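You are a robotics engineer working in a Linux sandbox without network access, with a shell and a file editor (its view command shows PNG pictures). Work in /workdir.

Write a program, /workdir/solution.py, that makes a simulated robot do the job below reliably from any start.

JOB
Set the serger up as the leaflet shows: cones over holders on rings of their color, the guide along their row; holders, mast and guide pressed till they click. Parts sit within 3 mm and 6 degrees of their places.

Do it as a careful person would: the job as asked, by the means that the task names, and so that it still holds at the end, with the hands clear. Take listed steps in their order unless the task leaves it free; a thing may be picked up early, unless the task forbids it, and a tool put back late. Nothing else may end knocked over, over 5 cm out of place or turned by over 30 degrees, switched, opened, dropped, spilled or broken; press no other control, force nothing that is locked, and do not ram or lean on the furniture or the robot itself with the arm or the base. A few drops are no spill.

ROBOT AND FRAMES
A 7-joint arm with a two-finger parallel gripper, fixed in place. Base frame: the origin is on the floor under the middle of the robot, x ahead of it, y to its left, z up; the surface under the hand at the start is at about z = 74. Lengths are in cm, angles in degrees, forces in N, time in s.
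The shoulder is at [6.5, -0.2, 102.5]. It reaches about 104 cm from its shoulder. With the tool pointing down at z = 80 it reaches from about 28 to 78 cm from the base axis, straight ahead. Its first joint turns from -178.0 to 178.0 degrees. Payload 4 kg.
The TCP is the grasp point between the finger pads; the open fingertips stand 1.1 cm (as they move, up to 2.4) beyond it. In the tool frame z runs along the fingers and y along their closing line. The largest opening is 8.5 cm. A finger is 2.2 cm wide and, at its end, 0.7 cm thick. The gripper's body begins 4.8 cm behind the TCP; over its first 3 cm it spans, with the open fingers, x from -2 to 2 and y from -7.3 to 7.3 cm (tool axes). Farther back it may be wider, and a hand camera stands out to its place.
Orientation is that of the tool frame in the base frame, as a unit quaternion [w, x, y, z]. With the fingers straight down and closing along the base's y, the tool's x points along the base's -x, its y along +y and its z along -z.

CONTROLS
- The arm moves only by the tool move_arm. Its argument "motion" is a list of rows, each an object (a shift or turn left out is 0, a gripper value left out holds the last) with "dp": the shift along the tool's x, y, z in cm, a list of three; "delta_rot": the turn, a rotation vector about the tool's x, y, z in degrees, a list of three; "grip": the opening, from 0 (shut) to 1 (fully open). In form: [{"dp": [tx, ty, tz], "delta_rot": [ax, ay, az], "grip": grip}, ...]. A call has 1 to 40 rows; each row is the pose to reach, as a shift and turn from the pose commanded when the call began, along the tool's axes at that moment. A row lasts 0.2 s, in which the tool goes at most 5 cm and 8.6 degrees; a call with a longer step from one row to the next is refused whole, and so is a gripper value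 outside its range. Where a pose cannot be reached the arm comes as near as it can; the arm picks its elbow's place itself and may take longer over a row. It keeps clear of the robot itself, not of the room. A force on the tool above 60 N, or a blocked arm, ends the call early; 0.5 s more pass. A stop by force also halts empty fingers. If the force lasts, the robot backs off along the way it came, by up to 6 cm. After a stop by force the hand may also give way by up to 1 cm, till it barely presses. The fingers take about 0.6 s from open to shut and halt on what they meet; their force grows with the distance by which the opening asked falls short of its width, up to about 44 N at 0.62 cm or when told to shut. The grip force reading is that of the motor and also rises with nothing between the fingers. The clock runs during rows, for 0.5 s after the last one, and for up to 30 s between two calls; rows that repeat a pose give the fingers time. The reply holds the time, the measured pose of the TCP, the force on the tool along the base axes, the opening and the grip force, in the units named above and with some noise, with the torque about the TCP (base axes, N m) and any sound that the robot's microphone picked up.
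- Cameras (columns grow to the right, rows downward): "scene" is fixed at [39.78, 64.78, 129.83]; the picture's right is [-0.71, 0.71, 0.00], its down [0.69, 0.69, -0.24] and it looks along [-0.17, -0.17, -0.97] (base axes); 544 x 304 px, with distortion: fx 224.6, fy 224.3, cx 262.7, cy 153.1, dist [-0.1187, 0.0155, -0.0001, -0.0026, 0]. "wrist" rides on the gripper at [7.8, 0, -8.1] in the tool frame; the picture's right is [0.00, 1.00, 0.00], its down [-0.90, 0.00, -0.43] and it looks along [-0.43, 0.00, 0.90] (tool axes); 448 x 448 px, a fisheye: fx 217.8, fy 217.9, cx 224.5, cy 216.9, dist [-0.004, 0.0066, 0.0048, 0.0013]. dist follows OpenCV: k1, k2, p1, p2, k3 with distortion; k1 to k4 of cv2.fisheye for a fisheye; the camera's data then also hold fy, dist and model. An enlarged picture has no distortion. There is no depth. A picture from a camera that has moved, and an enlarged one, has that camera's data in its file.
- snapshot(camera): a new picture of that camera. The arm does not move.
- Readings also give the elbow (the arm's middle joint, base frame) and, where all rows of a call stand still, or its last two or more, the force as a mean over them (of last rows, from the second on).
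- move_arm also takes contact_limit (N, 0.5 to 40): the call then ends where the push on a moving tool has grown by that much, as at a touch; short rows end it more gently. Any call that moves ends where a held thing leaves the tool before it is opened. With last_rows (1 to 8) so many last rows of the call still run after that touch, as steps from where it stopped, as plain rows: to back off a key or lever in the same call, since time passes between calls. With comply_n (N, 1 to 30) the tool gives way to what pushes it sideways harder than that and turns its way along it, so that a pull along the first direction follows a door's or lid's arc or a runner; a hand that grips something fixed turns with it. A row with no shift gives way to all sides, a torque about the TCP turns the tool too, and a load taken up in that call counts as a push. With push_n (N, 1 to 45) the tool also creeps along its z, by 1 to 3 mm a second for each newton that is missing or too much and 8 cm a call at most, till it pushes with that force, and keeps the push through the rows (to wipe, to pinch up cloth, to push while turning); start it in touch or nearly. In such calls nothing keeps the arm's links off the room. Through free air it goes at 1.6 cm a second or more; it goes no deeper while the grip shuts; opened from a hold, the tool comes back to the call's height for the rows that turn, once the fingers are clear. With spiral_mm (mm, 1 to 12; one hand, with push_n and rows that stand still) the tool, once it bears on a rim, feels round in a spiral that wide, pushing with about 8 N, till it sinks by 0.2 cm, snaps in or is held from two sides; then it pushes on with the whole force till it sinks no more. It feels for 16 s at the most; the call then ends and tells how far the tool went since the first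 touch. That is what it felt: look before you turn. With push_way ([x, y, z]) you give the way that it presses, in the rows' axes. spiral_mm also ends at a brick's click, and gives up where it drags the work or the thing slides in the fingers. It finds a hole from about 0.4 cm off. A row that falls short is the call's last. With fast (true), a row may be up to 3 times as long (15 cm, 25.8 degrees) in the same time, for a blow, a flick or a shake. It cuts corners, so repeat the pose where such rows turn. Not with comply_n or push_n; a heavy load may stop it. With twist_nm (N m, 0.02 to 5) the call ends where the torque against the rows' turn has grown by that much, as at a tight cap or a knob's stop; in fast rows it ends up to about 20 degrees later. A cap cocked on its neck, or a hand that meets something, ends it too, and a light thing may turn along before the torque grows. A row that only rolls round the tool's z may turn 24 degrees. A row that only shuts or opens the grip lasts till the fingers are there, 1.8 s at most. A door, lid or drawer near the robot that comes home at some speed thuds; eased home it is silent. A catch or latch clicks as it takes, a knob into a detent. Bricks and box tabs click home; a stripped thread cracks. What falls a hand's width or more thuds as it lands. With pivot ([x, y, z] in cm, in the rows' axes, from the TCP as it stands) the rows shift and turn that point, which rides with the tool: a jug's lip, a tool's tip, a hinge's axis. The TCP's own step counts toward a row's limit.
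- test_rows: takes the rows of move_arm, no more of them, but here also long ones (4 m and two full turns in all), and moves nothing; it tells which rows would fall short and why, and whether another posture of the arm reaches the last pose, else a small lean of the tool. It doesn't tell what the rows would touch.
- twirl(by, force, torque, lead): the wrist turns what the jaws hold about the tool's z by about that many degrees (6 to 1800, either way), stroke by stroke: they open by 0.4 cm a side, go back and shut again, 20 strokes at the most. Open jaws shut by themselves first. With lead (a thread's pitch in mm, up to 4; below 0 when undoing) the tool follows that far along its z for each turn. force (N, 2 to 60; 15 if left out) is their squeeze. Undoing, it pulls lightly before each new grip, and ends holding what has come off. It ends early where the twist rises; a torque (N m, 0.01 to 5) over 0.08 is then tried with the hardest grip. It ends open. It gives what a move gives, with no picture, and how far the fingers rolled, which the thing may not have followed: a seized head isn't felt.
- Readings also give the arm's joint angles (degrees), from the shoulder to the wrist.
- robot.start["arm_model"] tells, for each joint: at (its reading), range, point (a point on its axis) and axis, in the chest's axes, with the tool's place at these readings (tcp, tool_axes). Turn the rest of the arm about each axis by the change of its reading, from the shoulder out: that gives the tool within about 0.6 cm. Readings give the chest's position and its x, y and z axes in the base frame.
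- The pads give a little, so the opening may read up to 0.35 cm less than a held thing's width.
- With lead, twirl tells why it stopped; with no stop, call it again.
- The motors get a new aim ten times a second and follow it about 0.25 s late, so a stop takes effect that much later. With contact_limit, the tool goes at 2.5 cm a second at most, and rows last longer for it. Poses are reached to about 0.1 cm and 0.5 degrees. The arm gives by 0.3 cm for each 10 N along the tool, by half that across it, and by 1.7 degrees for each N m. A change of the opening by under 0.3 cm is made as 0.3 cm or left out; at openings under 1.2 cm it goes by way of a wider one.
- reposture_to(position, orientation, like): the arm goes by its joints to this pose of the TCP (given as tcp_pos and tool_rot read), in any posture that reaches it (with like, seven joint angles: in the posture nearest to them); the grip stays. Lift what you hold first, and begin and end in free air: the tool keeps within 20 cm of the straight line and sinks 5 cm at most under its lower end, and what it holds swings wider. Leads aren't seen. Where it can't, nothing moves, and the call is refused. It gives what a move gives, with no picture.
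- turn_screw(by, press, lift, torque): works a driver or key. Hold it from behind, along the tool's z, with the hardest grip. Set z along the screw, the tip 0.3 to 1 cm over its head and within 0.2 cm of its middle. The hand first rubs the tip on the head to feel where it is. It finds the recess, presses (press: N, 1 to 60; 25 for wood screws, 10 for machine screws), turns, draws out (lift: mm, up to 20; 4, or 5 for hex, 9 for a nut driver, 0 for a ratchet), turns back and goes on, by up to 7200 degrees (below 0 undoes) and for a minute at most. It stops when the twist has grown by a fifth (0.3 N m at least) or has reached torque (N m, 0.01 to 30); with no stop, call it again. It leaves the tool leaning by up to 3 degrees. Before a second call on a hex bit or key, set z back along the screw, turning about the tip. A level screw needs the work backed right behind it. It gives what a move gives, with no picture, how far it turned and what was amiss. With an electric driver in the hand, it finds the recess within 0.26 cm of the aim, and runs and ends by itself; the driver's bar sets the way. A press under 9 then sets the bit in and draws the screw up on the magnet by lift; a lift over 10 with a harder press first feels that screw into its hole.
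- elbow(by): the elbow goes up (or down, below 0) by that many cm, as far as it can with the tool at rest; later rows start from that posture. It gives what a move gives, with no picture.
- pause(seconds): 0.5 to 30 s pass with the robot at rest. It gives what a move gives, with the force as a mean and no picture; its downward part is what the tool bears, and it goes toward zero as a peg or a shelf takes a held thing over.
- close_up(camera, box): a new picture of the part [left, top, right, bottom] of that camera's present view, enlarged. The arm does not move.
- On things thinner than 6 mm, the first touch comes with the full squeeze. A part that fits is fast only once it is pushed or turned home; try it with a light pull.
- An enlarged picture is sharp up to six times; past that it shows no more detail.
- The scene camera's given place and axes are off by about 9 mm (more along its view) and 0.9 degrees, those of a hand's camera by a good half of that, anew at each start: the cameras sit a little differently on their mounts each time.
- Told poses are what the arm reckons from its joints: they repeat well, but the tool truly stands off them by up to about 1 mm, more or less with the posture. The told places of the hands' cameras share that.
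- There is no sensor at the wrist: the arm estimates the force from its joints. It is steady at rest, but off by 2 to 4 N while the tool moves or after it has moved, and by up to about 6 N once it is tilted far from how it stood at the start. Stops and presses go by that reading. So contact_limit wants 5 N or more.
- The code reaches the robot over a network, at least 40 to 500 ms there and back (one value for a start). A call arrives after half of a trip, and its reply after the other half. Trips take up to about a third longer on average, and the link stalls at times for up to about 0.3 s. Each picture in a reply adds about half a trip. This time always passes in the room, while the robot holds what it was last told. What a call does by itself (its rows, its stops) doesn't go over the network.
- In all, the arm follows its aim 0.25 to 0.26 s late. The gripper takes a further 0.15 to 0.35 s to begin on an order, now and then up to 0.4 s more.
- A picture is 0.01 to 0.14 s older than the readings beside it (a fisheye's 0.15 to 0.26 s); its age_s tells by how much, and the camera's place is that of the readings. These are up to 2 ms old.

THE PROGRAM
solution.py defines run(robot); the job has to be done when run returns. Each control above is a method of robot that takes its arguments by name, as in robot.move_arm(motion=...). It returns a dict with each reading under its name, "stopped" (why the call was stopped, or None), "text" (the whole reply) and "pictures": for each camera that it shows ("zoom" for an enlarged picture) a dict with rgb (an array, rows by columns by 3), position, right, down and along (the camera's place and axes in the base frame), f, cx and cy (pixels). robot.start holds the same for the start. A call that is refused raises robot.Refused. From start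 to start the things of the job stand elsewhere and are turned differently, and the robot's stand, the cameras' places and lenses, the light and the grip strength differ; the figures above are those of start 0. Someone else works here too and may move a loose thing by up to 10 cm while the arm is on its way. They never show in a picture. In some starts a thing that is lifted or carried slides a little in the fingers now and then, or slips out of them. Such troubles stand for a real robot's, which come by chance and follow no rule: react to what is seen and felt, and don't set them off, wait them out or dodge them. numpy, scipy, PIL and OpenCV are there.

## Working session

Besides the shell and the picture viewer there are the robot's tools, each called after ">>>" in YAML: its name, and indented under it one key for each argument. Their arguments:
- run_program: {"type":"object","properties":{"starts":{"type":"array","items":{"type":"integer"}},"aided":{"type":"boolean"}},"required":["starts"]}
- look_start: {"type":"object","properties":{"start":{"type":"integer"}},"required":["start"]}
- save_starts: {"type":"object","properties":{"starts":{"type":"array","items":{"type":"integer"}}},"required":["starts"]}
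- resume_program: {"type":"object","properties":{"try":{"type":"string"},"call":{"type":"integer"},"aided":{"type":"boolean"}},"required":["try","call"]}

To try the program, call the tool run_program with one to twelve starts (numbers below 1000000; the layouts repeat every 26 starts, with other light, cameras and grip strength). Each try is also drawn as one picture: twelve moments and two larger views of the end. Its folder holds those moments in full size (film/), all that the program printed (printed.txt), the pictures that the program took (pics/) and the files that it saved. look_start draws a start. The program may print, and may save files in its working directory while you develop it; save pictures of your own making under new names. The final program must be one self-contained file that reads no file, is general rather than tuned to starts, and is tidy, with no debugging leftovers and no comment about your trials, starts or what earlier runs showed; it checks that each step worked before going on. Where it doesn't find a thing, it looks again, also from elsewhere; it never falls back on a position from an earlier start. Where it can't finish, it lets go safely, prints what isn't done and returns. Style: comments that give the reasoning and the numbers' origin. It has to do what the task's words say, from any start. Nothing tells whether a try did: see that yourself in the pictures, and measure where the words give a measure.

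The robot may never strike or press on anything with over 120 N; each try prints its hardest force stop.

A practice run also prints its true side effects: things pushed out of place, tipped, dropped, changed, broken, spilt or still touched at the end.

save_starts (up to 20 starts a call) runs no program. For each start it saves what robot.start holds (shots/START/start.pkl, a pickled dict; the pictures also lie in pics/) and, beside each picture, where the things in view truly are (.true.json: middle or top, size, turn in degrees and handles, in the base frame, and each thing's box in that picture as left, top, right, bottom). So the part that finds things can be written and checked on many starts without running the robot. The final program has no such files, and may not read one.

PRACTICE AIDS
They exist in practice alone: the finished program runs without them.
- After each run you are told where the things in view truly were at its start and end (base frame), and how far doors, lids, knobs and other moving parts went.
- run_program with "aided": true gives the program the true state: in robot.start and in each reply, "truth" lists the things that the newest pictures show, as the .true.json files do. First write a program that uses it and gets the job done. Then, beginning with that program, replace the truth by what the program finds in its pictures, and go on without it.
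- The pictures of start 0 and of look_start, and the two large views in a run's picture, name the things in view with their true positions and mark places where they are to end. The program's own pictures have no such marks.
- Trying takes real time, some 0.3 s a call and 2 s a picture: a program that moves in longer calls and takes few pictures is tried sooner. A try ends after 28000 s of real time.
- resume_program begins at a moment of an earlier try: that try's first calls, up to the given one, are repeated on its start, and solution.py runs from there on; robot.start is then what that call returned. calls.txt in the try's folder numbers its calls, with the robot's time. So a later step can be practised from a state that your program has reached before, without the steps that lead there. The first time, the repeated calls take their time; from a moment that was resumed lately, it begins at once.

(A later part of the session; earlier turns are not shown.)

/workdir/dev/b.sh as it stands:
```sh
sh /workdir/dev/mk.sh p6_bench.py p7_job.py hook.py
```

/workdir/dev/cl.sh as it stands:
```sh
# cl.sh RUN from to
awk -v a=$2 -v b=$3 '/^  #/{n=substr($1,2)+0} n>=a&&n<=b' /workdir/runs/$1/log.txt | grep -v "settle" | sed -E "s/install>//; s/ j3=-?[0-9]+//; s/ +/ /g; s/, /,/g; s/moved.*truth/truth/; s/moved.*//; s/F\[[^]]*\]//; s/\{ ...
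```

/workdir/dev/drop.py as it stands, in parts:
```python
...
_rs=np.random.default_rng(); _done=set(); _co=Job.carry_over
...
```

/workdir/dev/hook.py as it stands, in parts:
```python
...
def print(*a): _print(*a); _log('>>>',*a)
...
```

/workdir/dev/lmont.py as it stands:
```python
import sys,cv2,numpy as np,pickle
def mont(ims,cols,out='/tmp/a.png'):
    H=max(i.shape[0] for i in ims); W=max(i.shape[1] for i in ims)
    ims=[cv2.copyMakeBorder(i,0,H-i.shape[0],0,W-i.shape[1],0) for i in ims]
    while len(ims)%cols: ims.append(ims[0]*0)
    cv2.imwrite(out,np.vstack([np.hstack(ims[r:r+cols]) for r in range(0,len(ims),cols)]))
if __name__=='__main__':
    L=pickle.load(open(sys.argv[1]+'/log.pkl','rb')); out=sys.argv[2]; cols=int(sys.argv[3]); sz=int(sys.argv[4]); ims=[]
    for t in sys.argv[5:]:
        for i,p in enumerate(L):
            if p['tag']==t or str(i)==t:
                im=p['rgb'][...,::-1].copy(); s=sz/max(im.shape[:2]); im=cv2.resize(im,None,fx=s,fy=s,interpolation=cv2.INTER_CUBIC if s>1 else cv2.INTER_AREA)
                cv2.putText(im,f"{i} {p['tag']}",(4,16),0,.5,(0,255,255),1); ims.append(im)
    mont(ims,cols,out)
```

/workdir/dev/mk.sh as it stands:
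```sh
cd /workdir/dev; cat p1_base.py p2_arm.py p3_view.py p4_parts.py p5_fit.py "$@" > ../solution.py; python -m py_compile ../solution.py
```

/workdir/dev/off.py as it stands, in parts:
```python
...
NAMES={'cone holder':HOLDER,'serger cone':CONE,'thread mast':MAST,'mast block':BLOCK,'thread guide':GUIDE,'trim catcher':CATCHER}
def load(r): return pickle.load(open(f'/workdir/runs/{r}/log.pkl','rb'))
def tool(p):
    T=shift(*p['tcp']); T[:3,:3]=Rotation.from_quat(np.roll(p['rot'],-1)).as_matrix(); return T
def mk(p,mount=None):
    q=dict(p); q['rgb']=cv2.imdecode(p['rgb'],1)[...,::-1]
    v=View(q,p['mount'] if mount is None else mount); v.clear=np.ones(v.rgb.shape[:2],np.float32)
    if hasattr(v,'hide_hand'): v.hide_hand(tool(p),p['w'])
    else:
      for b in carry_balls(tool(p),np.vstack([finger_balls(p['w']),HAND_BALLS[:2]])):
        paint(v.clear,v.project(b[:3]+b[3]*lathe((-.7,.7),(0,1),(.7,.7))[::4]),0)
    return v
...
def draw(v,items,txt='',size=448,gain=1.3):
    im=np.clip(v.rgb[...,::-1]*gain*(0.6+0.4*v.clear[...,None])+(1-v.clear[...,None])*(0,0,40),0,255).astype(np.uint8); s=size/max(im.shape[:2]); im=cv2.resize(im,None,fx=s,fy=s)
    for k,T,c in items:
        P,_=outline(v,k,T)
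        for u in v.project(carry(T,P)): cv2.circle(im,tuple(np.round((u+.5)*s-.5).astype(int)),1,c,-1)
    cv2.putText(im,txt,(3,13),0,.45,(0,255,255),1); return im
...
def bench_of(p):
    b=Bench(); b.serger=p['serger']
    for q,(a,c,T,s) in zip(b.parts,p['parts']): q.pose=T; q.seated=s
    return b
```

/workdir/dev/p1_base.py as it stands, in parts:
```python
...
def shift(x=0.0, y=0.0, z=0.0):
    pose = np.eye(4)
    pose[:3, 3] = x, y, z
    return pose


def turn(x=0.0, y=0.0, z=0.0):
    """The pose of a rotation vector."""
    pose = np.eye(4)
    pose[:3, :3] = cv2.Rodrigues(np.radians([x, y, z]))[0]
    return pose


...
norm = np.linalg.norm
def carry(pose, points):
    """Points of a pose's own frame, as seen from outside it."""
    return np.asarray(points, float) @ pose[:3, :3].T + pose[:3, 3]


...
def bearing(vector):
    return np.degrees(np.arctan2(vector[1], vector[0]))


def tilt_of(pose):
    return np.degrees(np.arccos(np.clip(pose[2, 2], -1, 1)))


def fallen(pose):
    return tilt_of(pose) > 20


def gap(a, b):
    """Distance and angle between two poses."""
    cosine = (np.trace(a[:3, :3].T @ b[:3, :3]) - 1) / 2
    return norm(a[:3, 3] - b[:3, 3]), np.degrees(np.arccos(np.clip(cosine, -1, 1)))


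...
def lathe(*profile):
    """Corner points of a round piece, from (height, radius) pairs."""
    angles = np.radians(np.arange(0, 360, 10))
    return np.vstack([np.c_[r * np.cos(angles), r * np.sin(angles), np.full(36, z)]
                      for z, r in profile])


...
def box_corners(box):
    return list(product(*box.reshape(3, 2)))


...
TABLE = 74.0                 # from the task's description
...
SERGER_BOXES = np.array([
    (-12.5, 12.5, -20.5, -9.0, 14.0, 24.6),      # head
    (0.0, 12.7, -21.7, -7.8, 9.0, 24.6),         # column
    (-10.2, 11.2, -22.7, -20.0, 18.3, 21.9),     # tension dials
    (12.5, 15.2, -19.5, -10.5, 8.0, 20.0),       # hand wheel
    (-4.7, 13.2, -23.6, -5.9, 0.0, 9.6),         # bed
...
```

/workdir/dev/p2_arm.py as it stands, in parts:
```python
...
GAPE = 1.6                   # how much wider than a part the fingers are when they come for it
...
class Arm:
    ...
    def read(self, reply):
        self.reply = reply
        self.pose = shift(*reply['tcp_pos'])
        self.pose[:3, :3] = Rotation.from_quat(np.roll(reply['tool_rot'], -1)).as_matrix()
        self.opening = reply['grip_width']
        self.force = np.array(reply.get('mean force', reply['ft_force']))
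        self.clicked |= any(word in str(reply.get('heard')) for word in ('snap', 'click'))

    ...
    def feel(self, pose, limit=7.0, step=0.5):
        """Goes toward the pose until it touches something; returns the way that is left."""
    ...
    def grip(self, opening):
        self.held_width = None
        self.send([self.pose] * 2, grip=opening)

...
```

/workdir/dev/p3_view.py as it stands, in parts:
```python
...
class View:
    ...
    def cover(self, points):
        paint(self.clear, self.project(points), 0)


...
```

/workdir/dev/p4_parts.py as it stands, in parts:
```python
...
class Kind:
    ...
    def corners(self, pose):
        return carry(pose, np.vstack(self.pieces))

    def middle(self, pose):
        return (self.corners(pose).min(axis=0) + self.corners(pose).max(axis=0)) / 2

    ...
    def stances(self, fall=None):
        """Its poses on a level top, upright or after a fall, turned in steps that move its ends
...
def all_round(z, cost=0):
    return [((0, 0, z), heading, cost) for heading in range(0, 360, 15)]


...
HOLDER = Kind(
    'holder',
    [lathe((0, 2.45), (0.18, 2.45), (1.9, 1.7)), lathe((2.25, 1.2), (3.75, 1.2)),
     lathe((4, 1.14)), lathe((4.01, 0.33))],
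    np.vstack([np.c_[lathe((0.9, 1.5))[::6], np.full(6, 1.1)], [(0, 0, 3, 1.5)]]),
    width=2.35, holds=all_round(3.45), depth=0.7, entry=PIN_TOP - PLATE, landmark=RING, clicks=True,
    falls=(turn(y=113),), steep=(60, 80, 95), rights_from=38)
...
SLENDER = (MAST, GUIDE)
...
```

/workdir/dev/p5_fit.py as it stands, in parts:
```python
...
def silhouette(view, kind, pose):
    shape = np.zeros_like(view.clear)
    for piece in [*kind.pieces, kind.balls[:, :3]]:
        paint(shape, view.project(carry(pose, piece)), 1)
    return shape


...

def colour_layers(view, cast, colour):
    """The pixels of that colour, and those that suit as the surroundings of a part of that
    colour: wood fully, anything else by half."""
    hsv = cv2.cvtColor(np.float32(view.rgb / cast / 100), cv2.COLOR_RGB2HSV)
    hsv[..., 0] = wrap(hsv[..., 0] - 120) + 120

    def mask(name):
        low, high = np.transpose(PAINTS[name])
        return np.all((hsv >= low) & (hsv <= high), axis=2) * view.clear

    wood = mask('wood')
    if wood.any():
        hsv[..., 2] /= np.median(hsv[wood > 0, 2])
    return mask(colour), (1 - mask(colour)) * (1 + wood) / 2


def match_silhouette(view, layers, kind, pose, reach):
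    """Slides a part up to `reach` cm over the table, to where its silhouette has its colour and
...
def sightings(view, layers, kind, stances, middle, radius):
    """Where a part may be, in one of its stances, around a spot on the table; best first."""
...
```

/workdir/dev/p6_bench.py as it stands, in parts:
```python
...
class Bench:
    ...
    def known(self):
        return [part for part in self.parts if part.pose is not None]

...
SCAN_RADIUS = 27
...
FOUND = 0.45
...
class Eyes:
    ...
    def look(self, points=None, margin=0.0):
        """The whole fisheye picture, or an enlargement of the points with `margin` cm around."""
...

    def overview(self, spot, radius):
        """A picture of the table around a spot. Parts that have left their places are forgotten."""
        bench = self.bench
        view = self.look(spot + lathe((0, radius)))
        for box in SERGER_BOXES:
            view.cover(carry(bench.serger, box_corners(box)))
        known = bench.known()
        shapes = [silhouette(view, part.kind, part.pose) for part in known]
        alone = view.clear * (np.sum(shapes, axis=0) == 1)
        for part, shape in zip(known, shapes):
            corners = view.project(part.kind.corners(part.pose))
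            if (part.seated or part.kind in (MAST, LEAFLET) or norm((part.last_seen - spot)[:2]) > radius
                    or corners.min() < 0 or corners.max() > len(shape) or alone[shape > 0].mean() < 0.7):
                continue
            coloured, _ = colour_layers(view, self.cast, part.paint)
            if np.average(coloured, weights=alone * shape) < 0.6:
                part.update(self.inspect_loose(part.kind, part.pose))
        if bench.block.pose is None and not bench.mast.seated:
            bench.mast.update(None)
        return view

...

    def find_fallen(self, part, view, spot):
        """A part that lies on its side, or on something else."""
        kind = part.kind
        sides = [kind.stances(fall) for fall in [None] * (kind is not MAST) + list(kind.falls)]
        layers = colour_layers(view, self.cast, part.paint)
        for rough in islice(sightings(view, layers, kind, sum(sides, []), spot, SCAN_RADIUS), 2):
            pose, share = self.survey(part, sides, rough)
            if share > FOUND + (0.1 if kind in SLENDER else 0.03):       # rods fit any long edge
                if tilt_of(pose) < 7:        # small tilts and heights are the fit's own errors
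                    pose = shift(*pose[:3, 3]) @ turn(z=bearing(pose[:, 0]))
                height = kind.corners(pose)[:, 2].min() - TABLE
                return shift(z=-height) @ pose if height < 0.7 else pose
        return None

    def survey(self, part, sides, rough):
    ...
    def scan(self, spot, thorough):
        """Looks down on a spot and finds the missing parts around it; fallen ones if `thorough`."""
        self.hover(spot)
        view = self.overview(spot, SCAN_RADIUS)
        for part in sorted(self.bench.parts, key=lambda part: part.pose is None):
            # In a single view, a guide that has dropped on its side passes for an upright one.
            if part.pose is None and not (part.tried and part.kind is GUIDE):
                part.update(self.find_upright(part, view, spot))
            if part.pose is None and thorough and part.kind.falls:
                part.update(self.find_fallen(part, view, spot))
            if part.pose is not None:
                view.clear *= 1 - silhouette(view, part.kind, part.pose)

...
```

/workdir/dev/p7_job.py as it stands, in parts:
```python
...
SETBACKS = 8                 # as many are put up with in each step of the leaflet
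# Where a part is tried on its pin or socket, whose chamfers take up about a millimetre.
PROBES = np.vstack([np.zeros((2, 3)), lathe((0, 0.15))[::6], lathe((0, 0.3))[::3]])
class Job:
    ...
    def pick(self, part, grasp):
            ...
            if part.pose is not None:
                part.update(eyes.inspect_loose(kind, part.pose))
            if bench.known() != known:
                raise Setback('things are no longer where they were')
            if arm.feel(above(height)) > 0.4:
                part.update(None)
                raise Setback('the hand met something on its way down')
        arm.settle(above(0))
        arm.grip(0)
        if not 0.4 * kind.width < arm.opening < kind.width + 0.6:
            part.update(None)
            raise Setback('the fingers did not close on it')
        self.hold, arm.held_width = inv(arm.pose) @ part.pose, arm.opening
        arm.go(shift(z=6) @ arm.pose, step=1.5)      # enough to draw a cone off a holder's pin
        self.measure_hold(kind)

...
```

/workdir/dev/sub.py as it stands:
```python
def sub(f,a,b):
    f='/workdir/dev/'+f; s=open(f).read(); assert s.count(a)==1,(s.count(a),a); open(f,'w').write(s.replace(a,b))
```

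```bash
cd /workdir/dev && cat > t17.py <<'E'
exec(open('/workdir/dev/off.py').read())
ims=[]
for r,n0,nm,col in (('031_start47',63,'cone holder','black'),('031_start60',409,'trim catcher','teal')):
    L=load(r); K=NAMES[nm]
    for p in [p for p in L if p['n']>n0 and 'overview>look' in p['tag']][:2]:
        b=bench_of(p)
        for nb,wt in ((7,0.5),(7,0.8),(0,0.8)):
            v=mk(p)
            for box in SERGER_BOXES[:nb]: v.cover(carry(b.serger,box_corners(box)))
            for q in b.known(): v.clear*=1-silhouette(v,q.kind,q.pose)
            a,s=colour_layers(v,p['white'],col); s=np.where(s==0.5,wt,s).astype(np.float32)
            T=tool(p); spot=T[:3,3]+T[:3,2]*(74-T[2,3])/T[2,2]; o=[]
            for P in islice(sightings(v,(a,s),K,sum([K.stances(f) for f in (None,*K.falls)],[]),spot,27),4):
                o.append((round(match_silhouette(v,(a,s),K,P,0.2)[0],2),round(min(norm((K.middle(P)-t['centre'])[:2]) for t in p['truth'] if t['name']==nm),1).item()))
            print(r,p['n'],nb,wt,o)
        im=draw(v,[],'',400); m=cv2.resize(a,im.shape[1::-1])>0.5; im[m]=im[m]//2+np.uint8([0,110,0]); ims.append(im)
mont(ims,4,'/tmp/a.png')
E
python t17.py
```

```text
031_start47 68 7 0.5 [(0.27, 1.1), (0.27, 0.9), (0.25, 17.8), (0.25, 30.9)]
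031_start47 68 7 0.8 [(0.51, 0.9), (0.35, 18.0), (0.35, 31.2), (0.33, 26.8)]
031_start47 68 0 0.8 [(0.51, 0.9), (0.35, 18.0), (0.35, 31.2), (0.33, 26.8)]
031_start47 71 7 0.5 [(0.29, 9.4), (0.27, 1.0), (0.27, 1.0), (0.23, 19.3)]
031_start47 71 7 0.8 [(0.51, 1.0), (0.52, 1.0), (0.4, 9.3), (0.36, 19.4)]
031_start47 71 0 0.8 [(0.51, 1.0), (0.52, 1.0), (0.43, 10.3), (0.35, 19.4)]
031_start60 415 7 0.5 [(0.47, 0.3), (0.37, 2.8), (0.39, 1.7)]
031_start60 415 7 0.8 [(0.63, 0.2)]
031_start60 415 0 0.8 [(0.62, 0.3), (0.48, 2.5)]
031_start60 417 7 0.5 [(0.46, 0.2), (0.37, 2.8), (0.39, 1.7)]
031_start60 417 7 0.8 [(0.63, 0.2)]
031_start60 417 0 0.8 [(0.61, 0.2), (0.47, 2.6)]
```

View /tmp/a.png

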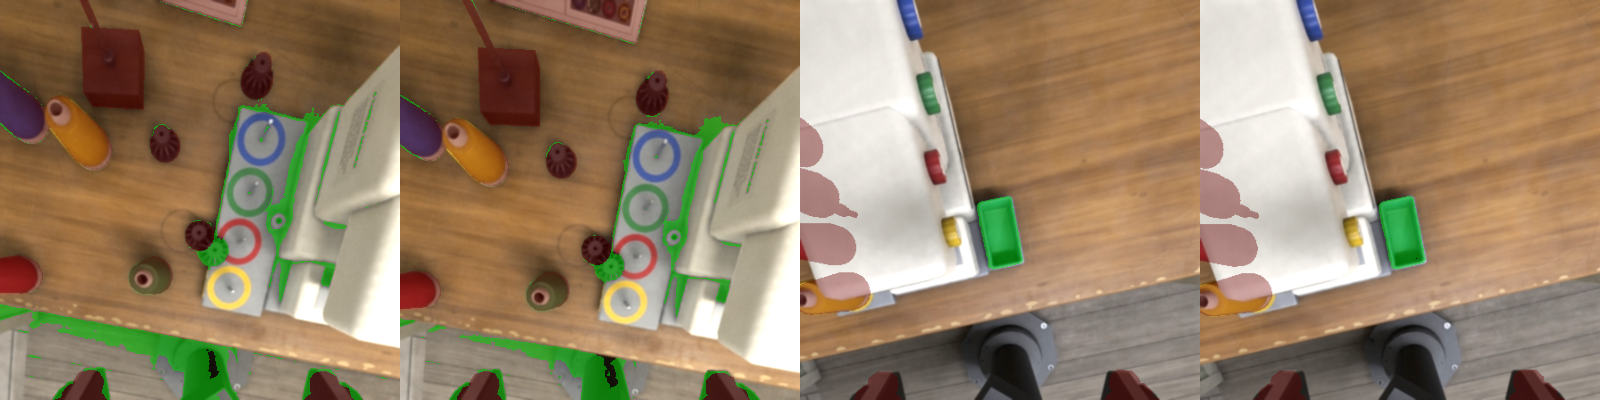

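```bash
cd /workdir/dev && sh cl.sh 031_start78 388 440 | tail -14 | head -6; python - <<'E'
from sub import sub
sub('p5_fit.py','''def colour_layers(view, cast, colour):
    """The pixels of that colour, and those that suit as the surroundings of a part of that
    colour: wood fully, anything else by half."""''','''def colour_layers(view, cast, colour, clutter=0.5):
    """The pixels of that colour, and those that suit as the surroundings of a part of that
    colour: wood fully, anything else with the weight `clutter`."""''')
sub('p5_fit.py',"(1 - mask(colour)) * (1 + wood) / 2","(1 - mask(colour)) * np.maximum(wood, clutter)")
sub('p6_bench.py','''    def overview(self, spot, radius):
''','''    def cover_serger(self, view):
        for box in SERGER_BOXES:
            view.cover(carry(self.bench.serger, box_corners(box)))

    def overview(self, spot, radius):
''')
sub('p6_bench.py','''        for box in SERGER_BOXES:
            view.cover(carry(bench.serger, box_corners(box)))
        known''','''        self.cover_serger(view)
        known''')
sub('p6_bench.py','''    def find_fallen(self, part, view, spot):
        """A part that lies on its side, or on something else."""
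        kind = part.kind
''','''    def find_fallen(self, part, spot):
        """A part that lies on its side, or on something else."""
        kind, view = part.kind, self.look(spot + lathe((0, SCAN_RADIUS)))
        if kind in SLENDER:                  # they have the serger's colours
            self.cover_serger(view)
        for other in self.bench.known():
            view.clear *= 1 - silhouette(view, other.kind, other.pose)
''')
sub('p6_bench.py','''        layers = colour_layers(view, self.cast, part.paint)
        for rough''','''        layers = colour_layers(view, self.cast, part.paint, clutter=0.8)
        for rough''')
sub('p6_bench.py','''            layers = colour_layers(view, self.cast, part.paint)
            for height''','''            layers = colour_layers(view, self.cast, part.paint, clutter=0.8)
            for height''')
sub('p6_bench.py',"self.find_fallen(part, view, spot)","self.find_fallen(part, spot)")
sub('p7_job.py','''        arm.grip(0)
        if not 0.4''','''        arm.grip(0)
        if kind is HOLDER and ASKEW[0] < arm.opening < ASKEW[1] and not fallen(part.pose):
            arm.grip(kind.width + GAPE)
            arm.feel(part.pose @ turn(z=7) @ grasp)
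            arm.grip(0)
        if not 0.4''')
sub('p7_job.py','''# Where a part is tried''','''# A holder's neck has eight flats: 2.2 cm across them and 2.4 across the corners. At these
# openings the pads are about 7 degrees off two flats, and it would snap round in mid-air.
ASKEW = (2.265, 2.335)
# Where a part is tried''')
sub('p4_parts.py',"holds=all_round(3.45), depth=0.7,","holds=all_round(3.2), depth=0.7,")
E
sh b.sh; cat drop.py cfg.py
```

```text
#399 160 find_fallen>survey>look  fit mast 0.41 at [25.65 12.69 1.36] tilt 79.2 truth off [ 4.32 15.15 -2.54] tilt 61 (27)
#402 162 find_upright  fit mast 0.37 at [ 0.37 -4.65 3.6 ] tilt 0.0 truth off [ 3.88 -4.18 9.6 ] tilt 61 (1)
#408 165 find_fallen>survey>look  fit mast 0.56 at [43.43 13.05 -1.57] tilt 85.1 truth off [13.8 29.64 -6.72] tilt 61 (27)
>>> mast: there is no room for the hand
>>> mast: there is no room for the hand
>>> mast: there is no room for the hand
# development only: lets chosen parts go in mid-carry, once each
_rs=np.random.default_rng(); _done=set(); _co=Job.carry_over
def _carry(s,part,place):
    if part.kind.name in DROP and part not in _done and sum(q.kind is part.kind for q in _done)<DROP[part.kind.name]:
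        _done.add(part); f=s.arm.follow
        def follow(poses):
            del s.arm.follow
            n=min(_rs.integers(2,10),len(poses)-1)
            s.arm.send(poses[:n]+poses[n-1:n]); s.arm.send([s.arm.pose]*4,grip=s.arm.opening+3); s.arm.held_width=None
            raise Setback('DROPPED')
        s.arm.follow=follow
    return _co(s,part,place)
Job.carry_over=_carry
_in=Job.install
def _inst(s,parts):
    try: _in(s,parts)
    except Lost as e:
        print('LOST',e)
        for q in parts: q.seated=True
        for q in parts:
            if q.pose is None: q.pose=shift(0,0,-50); q.seated=True
        if parts[0].kind is MAST: s.bench.guide.skip=1
Job.install=lambda s,parts: None if hasattr(parts[0],'skip') else _inst(s,parts)
SETBACKS=5
DROP={'holder':1,'cone':1,'mast':1,'guide':1,'trim catcher':1}
```

```bash
cd /workdir/dev && python - <<'E'
from sub import sub
sub('p6_bench.py','''            if share > FOUND + (0.1 if kind in SLENDER else 0.03):       # rods fit any long edge
                if tilt_of(pose) < 7:        # small tilts and heights are the fit's own errors
                    pose = shift(*pose[:3, 3]) @ turn(z=bearing(pose[:, 0]))
                height = kind.corners(pose)[:, 2].min() - TABLE
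                return''','''            if tilt_of(pose) < 7:            # small tilts and heights are the fit's own errors
                pose = shift(*pose[:3, 3]) @ turn(z=bearing(pose[:, 0]))
            height = kind.corners(pose)[:, 2].min() - TABLE
            needed = FOUND + (0.1 if kind in SLENDER else 0.03)          # rods fit any long edge
            if share > needed and height > -1:
                return''')
sub('drop.py',"n=min(_rs.integers(2,10),len(poses)-1)","d=np.cumsum([gap(a,b)[0] for a,b in zip([s.arm.pose]+poses,poses)]); n=int(np.clip(np.searchsorted(d,_rs.uniform(-5,32)),1,len(poses)-1))")
E
echo "DROP={'mast':1,'guide':1}" > cfg.py; sh mk.sh p6_bench.py p7_job.py hook.py cfg.py drop.py
```

```text
(no output)
```

>>> run_program:
  starts: [80,81,82,83,84,85,86,87,88,89]
  aided: true

```text
start 80: the program ran to its end; ended at 1607 s after 777 calls; force stops 0; side effects: none; picture: runs/033_start80/film.png
truly, at the start (base frame, cm): serger cone middle [91.6, 5.5, 79.6], turned 178.0 degrees; serger cone middle [70.9, 14.0, 79.6], turned 119.0 degrees; serger cone middle [57.8, 1.4, 79.6], turned -35.0 degrees; serger cone middle [79.7, 8.7, 79.6], turned -149.0 degrees; trim catcher middle [39.1, -53.5, 76.5], turned -152.0 degrees; cone holder middle [53.3, -7.7, 76.0], turned 77.0 degrees; cone holder middle [58.0, 13.4, 76.0], turned 146.0 degrees; cone holder middle [62.4, -13.6, 76.0], turned 91.0 degrees; cone holder middle [78.2, -8.7, 76.0], turned 119.0 degrees; thread mast middle [73.8, -0.2, 87.0], turned -136.0 degrees; thread guide middle [45.0, -45.3, 75.2], turned 142.0 degrees; mast block middle [73.8, -0.2, 75.7], turned -136.0 degrees
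truly, at the end (base frame, cm): serger cone middle [46.6, -9.8, 82.8], turned 103.0 degrees; serger cone middle [52.1, -15.2, 82.8], turned 137.0 degrees; serger cone middle [57.4, -20.6, 82.8], turned -66.0 degrees; serger cone middle [62.7, -26.1, 82.8], turned 136.0 degrees; trim catcher middle [30.0, -31.2, 77.5], turned 136.0 degrees; thread mast middle [51.3, -21.2, 89.8], turned -87.0 degrees; thread guide middle [51.3, -21.2, 101.5], turned 135.0 degrees; mast block middle [73.9, 0.0, 75.7], turned -135.0 degrees
green cone: it slipped out of the fingers
red cone: it slipped out of the fingers
yellow cone: it slipped out of the fingers
mast: DROPPED
mast: it does not go into its place
mast: there is no free way
guide: DROPPED
The serger is set up.

start 81: the program ran to its end; ended at 671 s after 383 calls; force stops 0; side effects: none; picture: runs/033_start81/film.png
truly, at the start (base frame, cm): serger cone middle [11.8, 41.6, 79.6], turned -103.0 degrees; serger cone middle [6.1, 78.9, 79.6], turned 1.0 degrees; serger cone middle [26.4, 62.2, 79.6], turned 120.0 degrees; serger cone middle [0.1, 69.7, 79.6], turned 33.0 degrees; trim catcher middle [70.3, 19.2, 76.5], turned -90.0 degrees; cone holder middle [6.1, 56.0, 76.0], turned -24.0 degrees; cone holder middle [0.5, 50.2, 76.0], turned 27.0 degrees; cone holder middle [-10.8, 68.6, 76.0], turned 121.0 degrees; cone holder middle [17.4, 52.1, 76.0], turned -33.0 degrees; thread mast middle [15.0, 69.5, 87.0], turned -35.0 degrees; thread guide middle [54.1, 21.2, 75.2], turned -137.0 degrees; mast block middle [15.0, 69.5, 75.7], turned -35.0 degrees
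truly, at the end (base frame, cm): serger cone middle [20.5, 35.9, 82.8], turned -103.0 degrees; serger cone middle [25.8, 41.3, 82.8], turned -44.0 degrees; serger cone middle [31.3, 46.6, 82.8], turned 135.0 degrees; serger cone middle [36.6, 52.0, 82.8], turned -41.0 degrees; trim catcher middle [41.8, 19.4, 77.5], turned 46.0 degrees; cone holder middle [36.6, 52.1, 79.2], turned -14.0 degrees; thread mast middle [27.7, 55.5, 76.7], turned 38.0 degrees; thread guide middle [54.1, 21.2, 75.2], turned -137.0 degrees; mast block middle [15.0, 69.5, 75.7], turned -35.0 degrees
mast: DROPPED
mast: things are no longer where they were
mast: there is no room for the hand
mast: there is no room for the hand
mast: there is no room for the hand
mast: there is no room for the hand
LOST the mast could not be seated
Not in place: guide

start 82: the program ran to its end; ended at 767 s after 412 calls; force stops 0; side effects: none; picture: runs/033_start82/film.png
truly, at the start (base frame, cm): serger cone middle [48.6, 46.4, 79.6], turned 168.0 degrees; serger cone middle [36.1, 51.3, 79.6], turned 159.0 degrees; serger cone middle [35.7, 40.9, 79.6], turned 62.0 degrees; serger cone middle [64.4, 52.9, 79.6], turned 177.0 degrees; trim catcher middle [46.4, -22.1, 76.5], turned 130.0 degrees; cone holder middle [51.5, 25.5, 76.0], turned 139.0 degrees; cone holder middle [38.3, 24.4, 76.0], turned -15.0 degrees; cone holder middle [53.6, 37.1, 76.0], turned -96.0 degrees; cone holder middle [66.5, 30.0, 76.0], turned -108.0 degrees; thread mast middle [64.1, 41.7, 87.0], turned -96.0 degrees; mast block middle [64.1, 41.7, 75.7], turned -96.0 degrees
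truly, at the end (base frame, cm): serger cone middle [39.9, 16.0, 82.8], turned 153.0 degrees; serger cone middle [47.6, 16.0, 82.8], turned 146.0 degrees; serger cone middle [55.1, 16.0, 82.8], turned 46.0 degrees; serger cone middle [62.7, 16.0, 82.8], turned 148.0 degrees; trim catcher middle [43.3, -10.8, 77.5], turned 2.0 degrees; thread mast middle [67.0, 55.1, 76.3], turned -3.0 degrees; mast block middle [64.1, 41.6, 75.7], turned -96.0 degrees
blue cone: it slipped out of the fingers
red cone: it slipped out of the fingers
mast: DROPPED
mast: there is no room for the hand
mast: there is no room for the hand
mast: there is no room for the hand
mast: there is no room for the hand
mast: there is no room for the hand
LOST the mast could not be seated
Not in place: guide

start 83: the program ran to its end; ended at 900 s after 467 calls; force stops 0; side effects: none; picture: runs/033_start83/film.png
truly, at the start (base frame, cm): serger cone middle [43.6, 45.7, 79.6], turned -133.0 degrees; serger cone middle [52.9, 34.1, 79.6], turned -110.0 degrees; serger cone middle [32.6, 43.9, 79.6], turned 130.0 degrees; serger cone middle [63.6, 58.3, 79.6], turned 103.0 degrees; trim catcher middle [47.6, -24.3, 76.5], turned -144.0 degrees; cone holder middle [43.3, 35.8, 76.0], turned 160.0 degrees; cone holder middle [30.1, 16.4, 76.0], turned -26.0 degrees; cone holder middle [52.2, 60.8, 76.0], turned 129.0 degrees; cone holder middle [67.8, 39.9, 76.0], turned 42.0 degrees; thread mast middle [58.2, 46.4, 87.0], turned -81.0 degrees; thread guide middle [53.7, -13.6, 75.2], turned 2.0 degrees
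truly, at the end (base frame, cm): serger cone middle [40.0, 21.1, 82.8], turned -148.0 degrees; serger cone middle [47.5, 21.1, 82.8], turned -95.0 degrees; serger cone middle [55.1, 21.1, 82.8], turned 116.0 degrees; serger cone middle [62.8, 21.0, 82.8], turned 58.0 degrees; trim catcher middle [43.4, -5.8, 77.5], turned -179.0 degrees; thread mast middle [51.3, 16.3, 89.8], turned -8.0 degrees; thread guide middle [51.3, 16.3, 101.5], turned 0.0 degrees; mast block middle [58.2, 46.3, 75.7], turned -81.0 degrees
mast: DROPPED
guide: DROPPED
The serger is set up.

start 84: the program ran to its end; ended at 1102 s after 672 calls; force stops 0; side effects: none; picture: runs/033_start84/film.png
truly, at the start (base frame, cm): serger cone middle [42.4, 58.8, 79.6], turned 34.0 degrees; serger cone middle [42.4, 26.6, 79.6], turned 116.0 degrees; serger cone middle [66.6, 45.1, 79.6], turned 15.0 degrees; serger cone middle [42.8, 48.5, 79.6], turned 131.0 degrees; trim catcher middle [40.0, -32.1, 76.5], turned 33.0 degrees; cone holder middle [54.7, 23.2, 76.0], turned -121.0 degrees; cone holder middle [32.8, 40.2, 76.0], turned -151.0 degrees; cone holder middle [66.8, 26.0, 76.0], turned -98.0 degrees; cone holder middle [63.7, 36.3, 76.0], turned 170.0 degrees; thread mast middle [51.4, 37.0, 87.0], turned -90.0 degrees; thread guide middle [65.2, -20.2, 75.2], turned 1.0 degrees
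truly, at the end (base frame, cm): serger cone middle [39.8, 16.1, 82.8], turned 3.0 degrees; serger cone middle [47.6, 16.1, 82.8], turned 101.0 degrees; serger cone middle [55.2, 16.0, 82.8], turned -44.0 degrees; serger cone middle [62.7, 16.0, 82.8], turned 102.0 degrees; trim catcher middle [43.4, -10.5, 77.5], turned 1.0 degrees; thread mast middle [51.3, 11.3, 89.8], turned 136.0 degrees; thread guide middle [51.3, 11.3, 101.5], turned 0.0 degrees; mast block middle [51.4, 36.9, 75.7], turned -90.0 degrees
mast: DROPPED
mast: it slipped out of the fingers
guide: DROPPED
The serger is set up.

start 85: the program ran to its end; ended at 1194 s after 700 calls; force stops 0; side effects: none; picture: runs/033_start85/film.png
truly, at the start (base frame, cm): serger cone middle [58.0, 53.4, 79.6], turned -15.0 degrees; serger cone middle [34.2, 44.9, 79.6], turned -23.0 degrees; serger cone middle [48.1, 43.3, 79.6], turned 94.0 degrees; serger cone middle [40.9, 35.0, 79.6], turned 2.0 degrees; trim catcher middle [38.8, -32.2, 76.5], turned -129.0 degrees; cone holder middle [33.9, 23.7, 76.0], turned 129.0 degrees; cone holder middle [47.4, 26.6, 76.0], turned 9.0 degrees; cone holder middle [51.0, 18.1, 76.0], turned 3.0 degrees; cone holder middle [60.3, 19.4, 76.0], turned 37.0 degrees; thread mast middle [57.9, 32.2, 87.0], turned -67.0 degrees; thread guide middle [49.6, -21.5, 75.2], turned 12.0 degrees; mast block middle [57.9, 32.2, 75.7], turned -67.0 degrees; leaflet middle [78.4, 30.1, 87.3], turned -88.0 degrees
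truly, at the end (base frame, cm): serger cone middle [39.9, 11.1, 82.8], turned -45.0 degrees; serger cone middle [47.5, 11.1, 82.8], turned -60.0 degrees; serger cone middle [55.1, 11.1, 82.8], turned 94.0 degrees; serger cone middle [62.6, 11.1, 82.8], turned -13.0 degrees; trim catcher middle [43.4, -15.8, 77.5], turned -179.0 degrees; thread mast middle [51.3, 6.3, 89.8], turned -101.0 degrees; thread guide middle [51.3, 6.3, 101.5], turned 180.0 degrees; mast block middle [57.8, 32.3, 75.7], turned -66.0 degrees
holder: it slipped out of the fingers
red cone: it slipped out of the fingers
mast: DROPPED
mast: it does not go into its place
guide: DROPPED
guide: it slipped out of the fingers
The serger is set up.

start 86: the program ran to its end; ended at 1247 s after 709 calls; force stops 0; side effects: none; picture: runs/033_start86/film.png
truly, at the start (base frame, cm): serger cone middle [62.7, -1.6, 79.6], turned -129.0 degrees; serger cone middle [86.6, -6.1, 79.6], turned -140.0 degrees; serger cone middle [65.2, -18.7, 79.6], turned -168.0 degrees; serger cone middle [77.6, 3.4, 79.6], turned -34.0 degrees; trim catcher middle [25.0, -59.2, 76.5], turned 39.0 degrees; cone holder middle [71.0, 12.2, 76.0], turned 2.0 degrees; cone holder middle [55.2, -10.5, 76.0], turned -140.0 degrees; cone holder middle [70.2, -27.1, 76.0], turned -67.0 degrees; cone holder middle [72.1, -6.8, 76.0], turned -41.0 degrees; thread mast middle [82.7, -15.1, 87.0], turned -133.0 degrees; thread guide middle [31.0, -50.2, 75.2], turned 142.0 degrees
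truly, at the end (base frame, cm): serger cone middle [46.6, -17.0, 82.8], turned -145.0 degrees; serger cone middle [51.9, -22.3, 82.8], turned 175.0 degrees; serger cone middle [57.4, -27.8, 82.8], turned -152.0 degrees; serger cone middle [62.7, -33.0, 82.8], turned -109.0 degrees; trim catcher middle [30.0, -38.1, 77.5], turned 133.0 degrees; thread mast middle [51.3, -28.3, 89.8], turned 78.0 degrees; thread guide middle [51.3, -28.3, 101.5], turned 134.0 degrees; mast block middle [82.6, -15.0, 75.7], turned -133.0 degrees
holder: things are no longer where they were
mast: DROPPED
mast: the arm stopped short (stopped in row 5: the arm was blocked; the commanded pose is now the measured one)
mast: things are no longer where they were
mast: it does not go into its place
guide: DROPPED
The serger is set up.

start 87: the program ran to its end; ended at 828 s after 500 calls; force stops 0; side effects: none; picture: runs/033_start87/film.png
truly, at the start (base frame, cm): serger cone middle [61.6, 58.9, 79.6], turned 109.0 degrees; serger cone middle [52.4, 33.9, 79.6], turned -90.0 degrees; serger cone middle [48.3, 45.7, 79.6], turned -61.0 degrees; serger cone middle [45.9, 56.0, 79.6], turned 109.0 degrees; trim catcher middle [56.3, -34.5, 76.5], turned -66.0 degrees; cone holder middle [37.5, 27.0, 76.0], turned 48.0 degrees; cone holder middle [71.0, 26.0, 76.0], turned -106.0 degrees; cone holder middle [46.9, 23.0, 76.0], turned -2.0 degrees; cone holder middle [60.7, 29.1, 76.0], turned 95.0 degrees; thread mast middle [59.9, 44.3, 87.0], turned -53.0 degrees; thread guide middle [60.8, -17.6, 75.2], turned 3.0 degrees
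truly, at the end (base frame, cm): serger cone middle [39.8, 16.0, 82.8], turned 65.0 degrees; serger cone middle [47.5, 16.0, 82.8], turned -105.0 degrees; serger cone middle [55.1, 16.0, 82.8], turned -62.0 degrees; serger cone middle [62.7, 16.0, 82.8], turned 93.0 degrees; trim catcher middle [43.3, -10.8, 77.5], turned 1.0 degrees; thread mast middle [51.3, 11.3, 89.8], turned -178.0 degrees; thread guide middle [51.3, 11.3, 101.5], turned -180.0 degrees; mast block middle [59.9, 44.3, 75.7], turned -53.0 degrees
mast: DROPPED
guide: DROPPED
trim catcher: things are no longer where they were
The serger is set up.

start 88: the program ran to its end; ended at 959 s after 482 calls; force stops 0; side effects: none; picture: runs/033_start88/film.png
truly, at the start (base frame, cm): serger cone middle [28.7, 56.9, 79.6], turned -38.0 degrees; serger cone middle [15.4, 52.4, 79.6], turned -72.0 degrees; serger cone middle [22.4, 43.9, 79.6], turned 8.0 degrees; serger cone middle [22.9, 63.3, 79.6], turned -42.0 degrees; trim catcher middle [70.7, -2.9, 76.5], turned -33.0 degrees; cone holder middle [46.3, 59.9, 76.0], turned -4.0 degrees; cone holder middle [39.1, 44.3, 76.0], turned -126.0 degrees; cone holder middle [4.7, 60.2, 76.0], turned 170.0 degrees; cone holder middle [19.0, 78.5, 76.0], turned 81.0 degrees; thread mast middle [31.5, 71.0, 87.0], turned -44.0 degrees; thread guide middle [68.3, 16.6, 75.2], turned -119.0 degrees
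truly, at the end (base frame, cm): serger cone middle [38.1, 32.5, 82.8], turned -69.0 degrees; serger cone middle [43.6, 37.9, 82.8], turned -101.0 degrees; serger cone middle [48.9, 43.3, 82.8], turned 23.0 degrees; serger cone middle [54.2, 48.7, 82.8], turned -43.0 degrees; trim catcher middle [59.4, 15.9, 77.5], turned 45.0 degrees; thread mast middle [52.3, 60.1, 74.8], turned -94.0 degrees; thread guide middle [68.3, 16.6, 75.2], turned -119.0 degrees; mast block middle [31.5, 71.0, 75.7], turned -44.0 degrees
mast: DROPPED
mast: the hand met something on its way down
mast: the hand met something on its way down
mast: the hand met something on its way down
mast: the hand met something on its way down
mast: the arm stopped short (out of reach)
LOST the mast could not be seated
Not in place: guide

start 89: the program ran to its end; ended at 891 s after 430 calls; force stops 0; side effects: none; picture: runs/033_start89/film.png
truly, at the start (base frame, cm): serger cone middle [19.5, 53.9, 79.6], turned -146.0 degrees; serger cone middle [8.1, 48.8, 79.6], turned -140.0 degrees; serger cone middle [47.0, 54.6, 79.6], turned -128.0 degrees; serger cone middle [12.6, 59.0, 79.6], turned -134.0 degrees; trim catcher middle [56.8, 4.8, 76.5], turned 39.0 degrees; cone holder middle [-3.4, 58.0, 76.0], turned 90.0 degrees; cone holder middle [20.9, 26.8, 76.0], turned -19.0 degrees; cone holder middle [29.6, 47.5, 76.0], turned -128.0 degrees; cone holder middle [36.9, 61.0, 76.0], turned 78.0 degrees; thread mast middle [23.2, 71.4, 87.0], turned -75.0 degrees; thread guide middle [67.3, 24.1, 75.2], turned 119.0 degrees; mast block middle [23.2, 71.4, 75.7], turned -75.0 degrees
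truly, at the end (base frame, cm): serger cone middle [24.0, 32.4, 82.8], turned -161.0 degrees; serger cone middle [29.2, 37.7, 82.8], turned -172.0 degrees; serger cone middle [34.9, 43.1, 82.8], turned -96.0 degrees; serger cone middle [40.2, 48.6, 82.8], turned -135.0 degrees; trim catcher middle [45.4, 15.9, 77.5], turned 45.0 degrees; thread mast middle [29.0, 46.5, 77.0], turned -149.0 degrees; thread guide middle [67.3, 24.1, 75.2], turned 119.0 degrees; mast block middle [23.2, 71.4, 75.7], turned -75.0 degrees
mast: DROPPED
mast: things are no longer where they were
mast: there is no room for the hand
mast: there is no room for the hand
mast: there is no room for the hand
mast: there is no room for the hand
LOST the mast could not be seated
Not in place: guide
```

```bash
cd /workdir && ls dev runs | head -100 && cat dev/mk.sh dev/b.sh && wc -l dev/p*.py
```

```text
dev:
ar.sh
b.sh
calib.py
cfg.py
cl.sh
ct.py
drop.py
geo.py
hook.py
lg.sh
lib0.py
lmont.py
mk.sh
mont.py
off.py
ov.py
p1_base.py
p2_arm.py
p3_view.py
p4_parts.py
p5_fit.py
p6_bench.py
p7_job.py
pm.py
sh.py
sl.py
sl2.py
st.py
sub.py
t1.py
t10.py
t11.py
t12.py
t13.py
t14.py
t15.py
t16.py
t17.py
t2.py
t3.py
t4.py
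t5.py
t6.py
t7.py
t8.py
t9.py
x2.py
x3.py
x4.py
x_collect.py
x_job.py
x_sh.py
x_sh2.py
x_tw.py

runs:
003_start5
004_start5
005_start5
006_start5
007_start5
008_start5
009_start5
009_start7
010_start5
011_start5
011_start7
012_start0
012_start1
012_start10
012_start11
012_start12
012_start13
012_start2
012_start3
012_start4
012_start6
012_start8
012_start9
013_start7
014_start7
015_start7
016_start7
017_start7
018_start7
019_start7
020_start0
020_start1
020_start2
020_start3
020_start4
020_start5
020_start6
020_start8
021_start10
021_start11
021_start12
021_start13
021_start14
cd /workdir/dev; cat p1_base.py p2_arm.py p3_view.py p4_parts.py p5_fit.py "$@" > ../solution.py; python -m py_compile ../solution.py
sh /workdir/dev/mk.sh p6_bench.py p7_job.py hook.py
  154 dev/p1_base.py
  165 dev/p2_arm.py
  136 dev/p3_view.py
  122 dev/p4_parts.py
  171 dev/p5_fit.py
  408 dev/p6_bench.py
  236 dev/p7_job.py
   12 dev/pm.py
 1404 total
```

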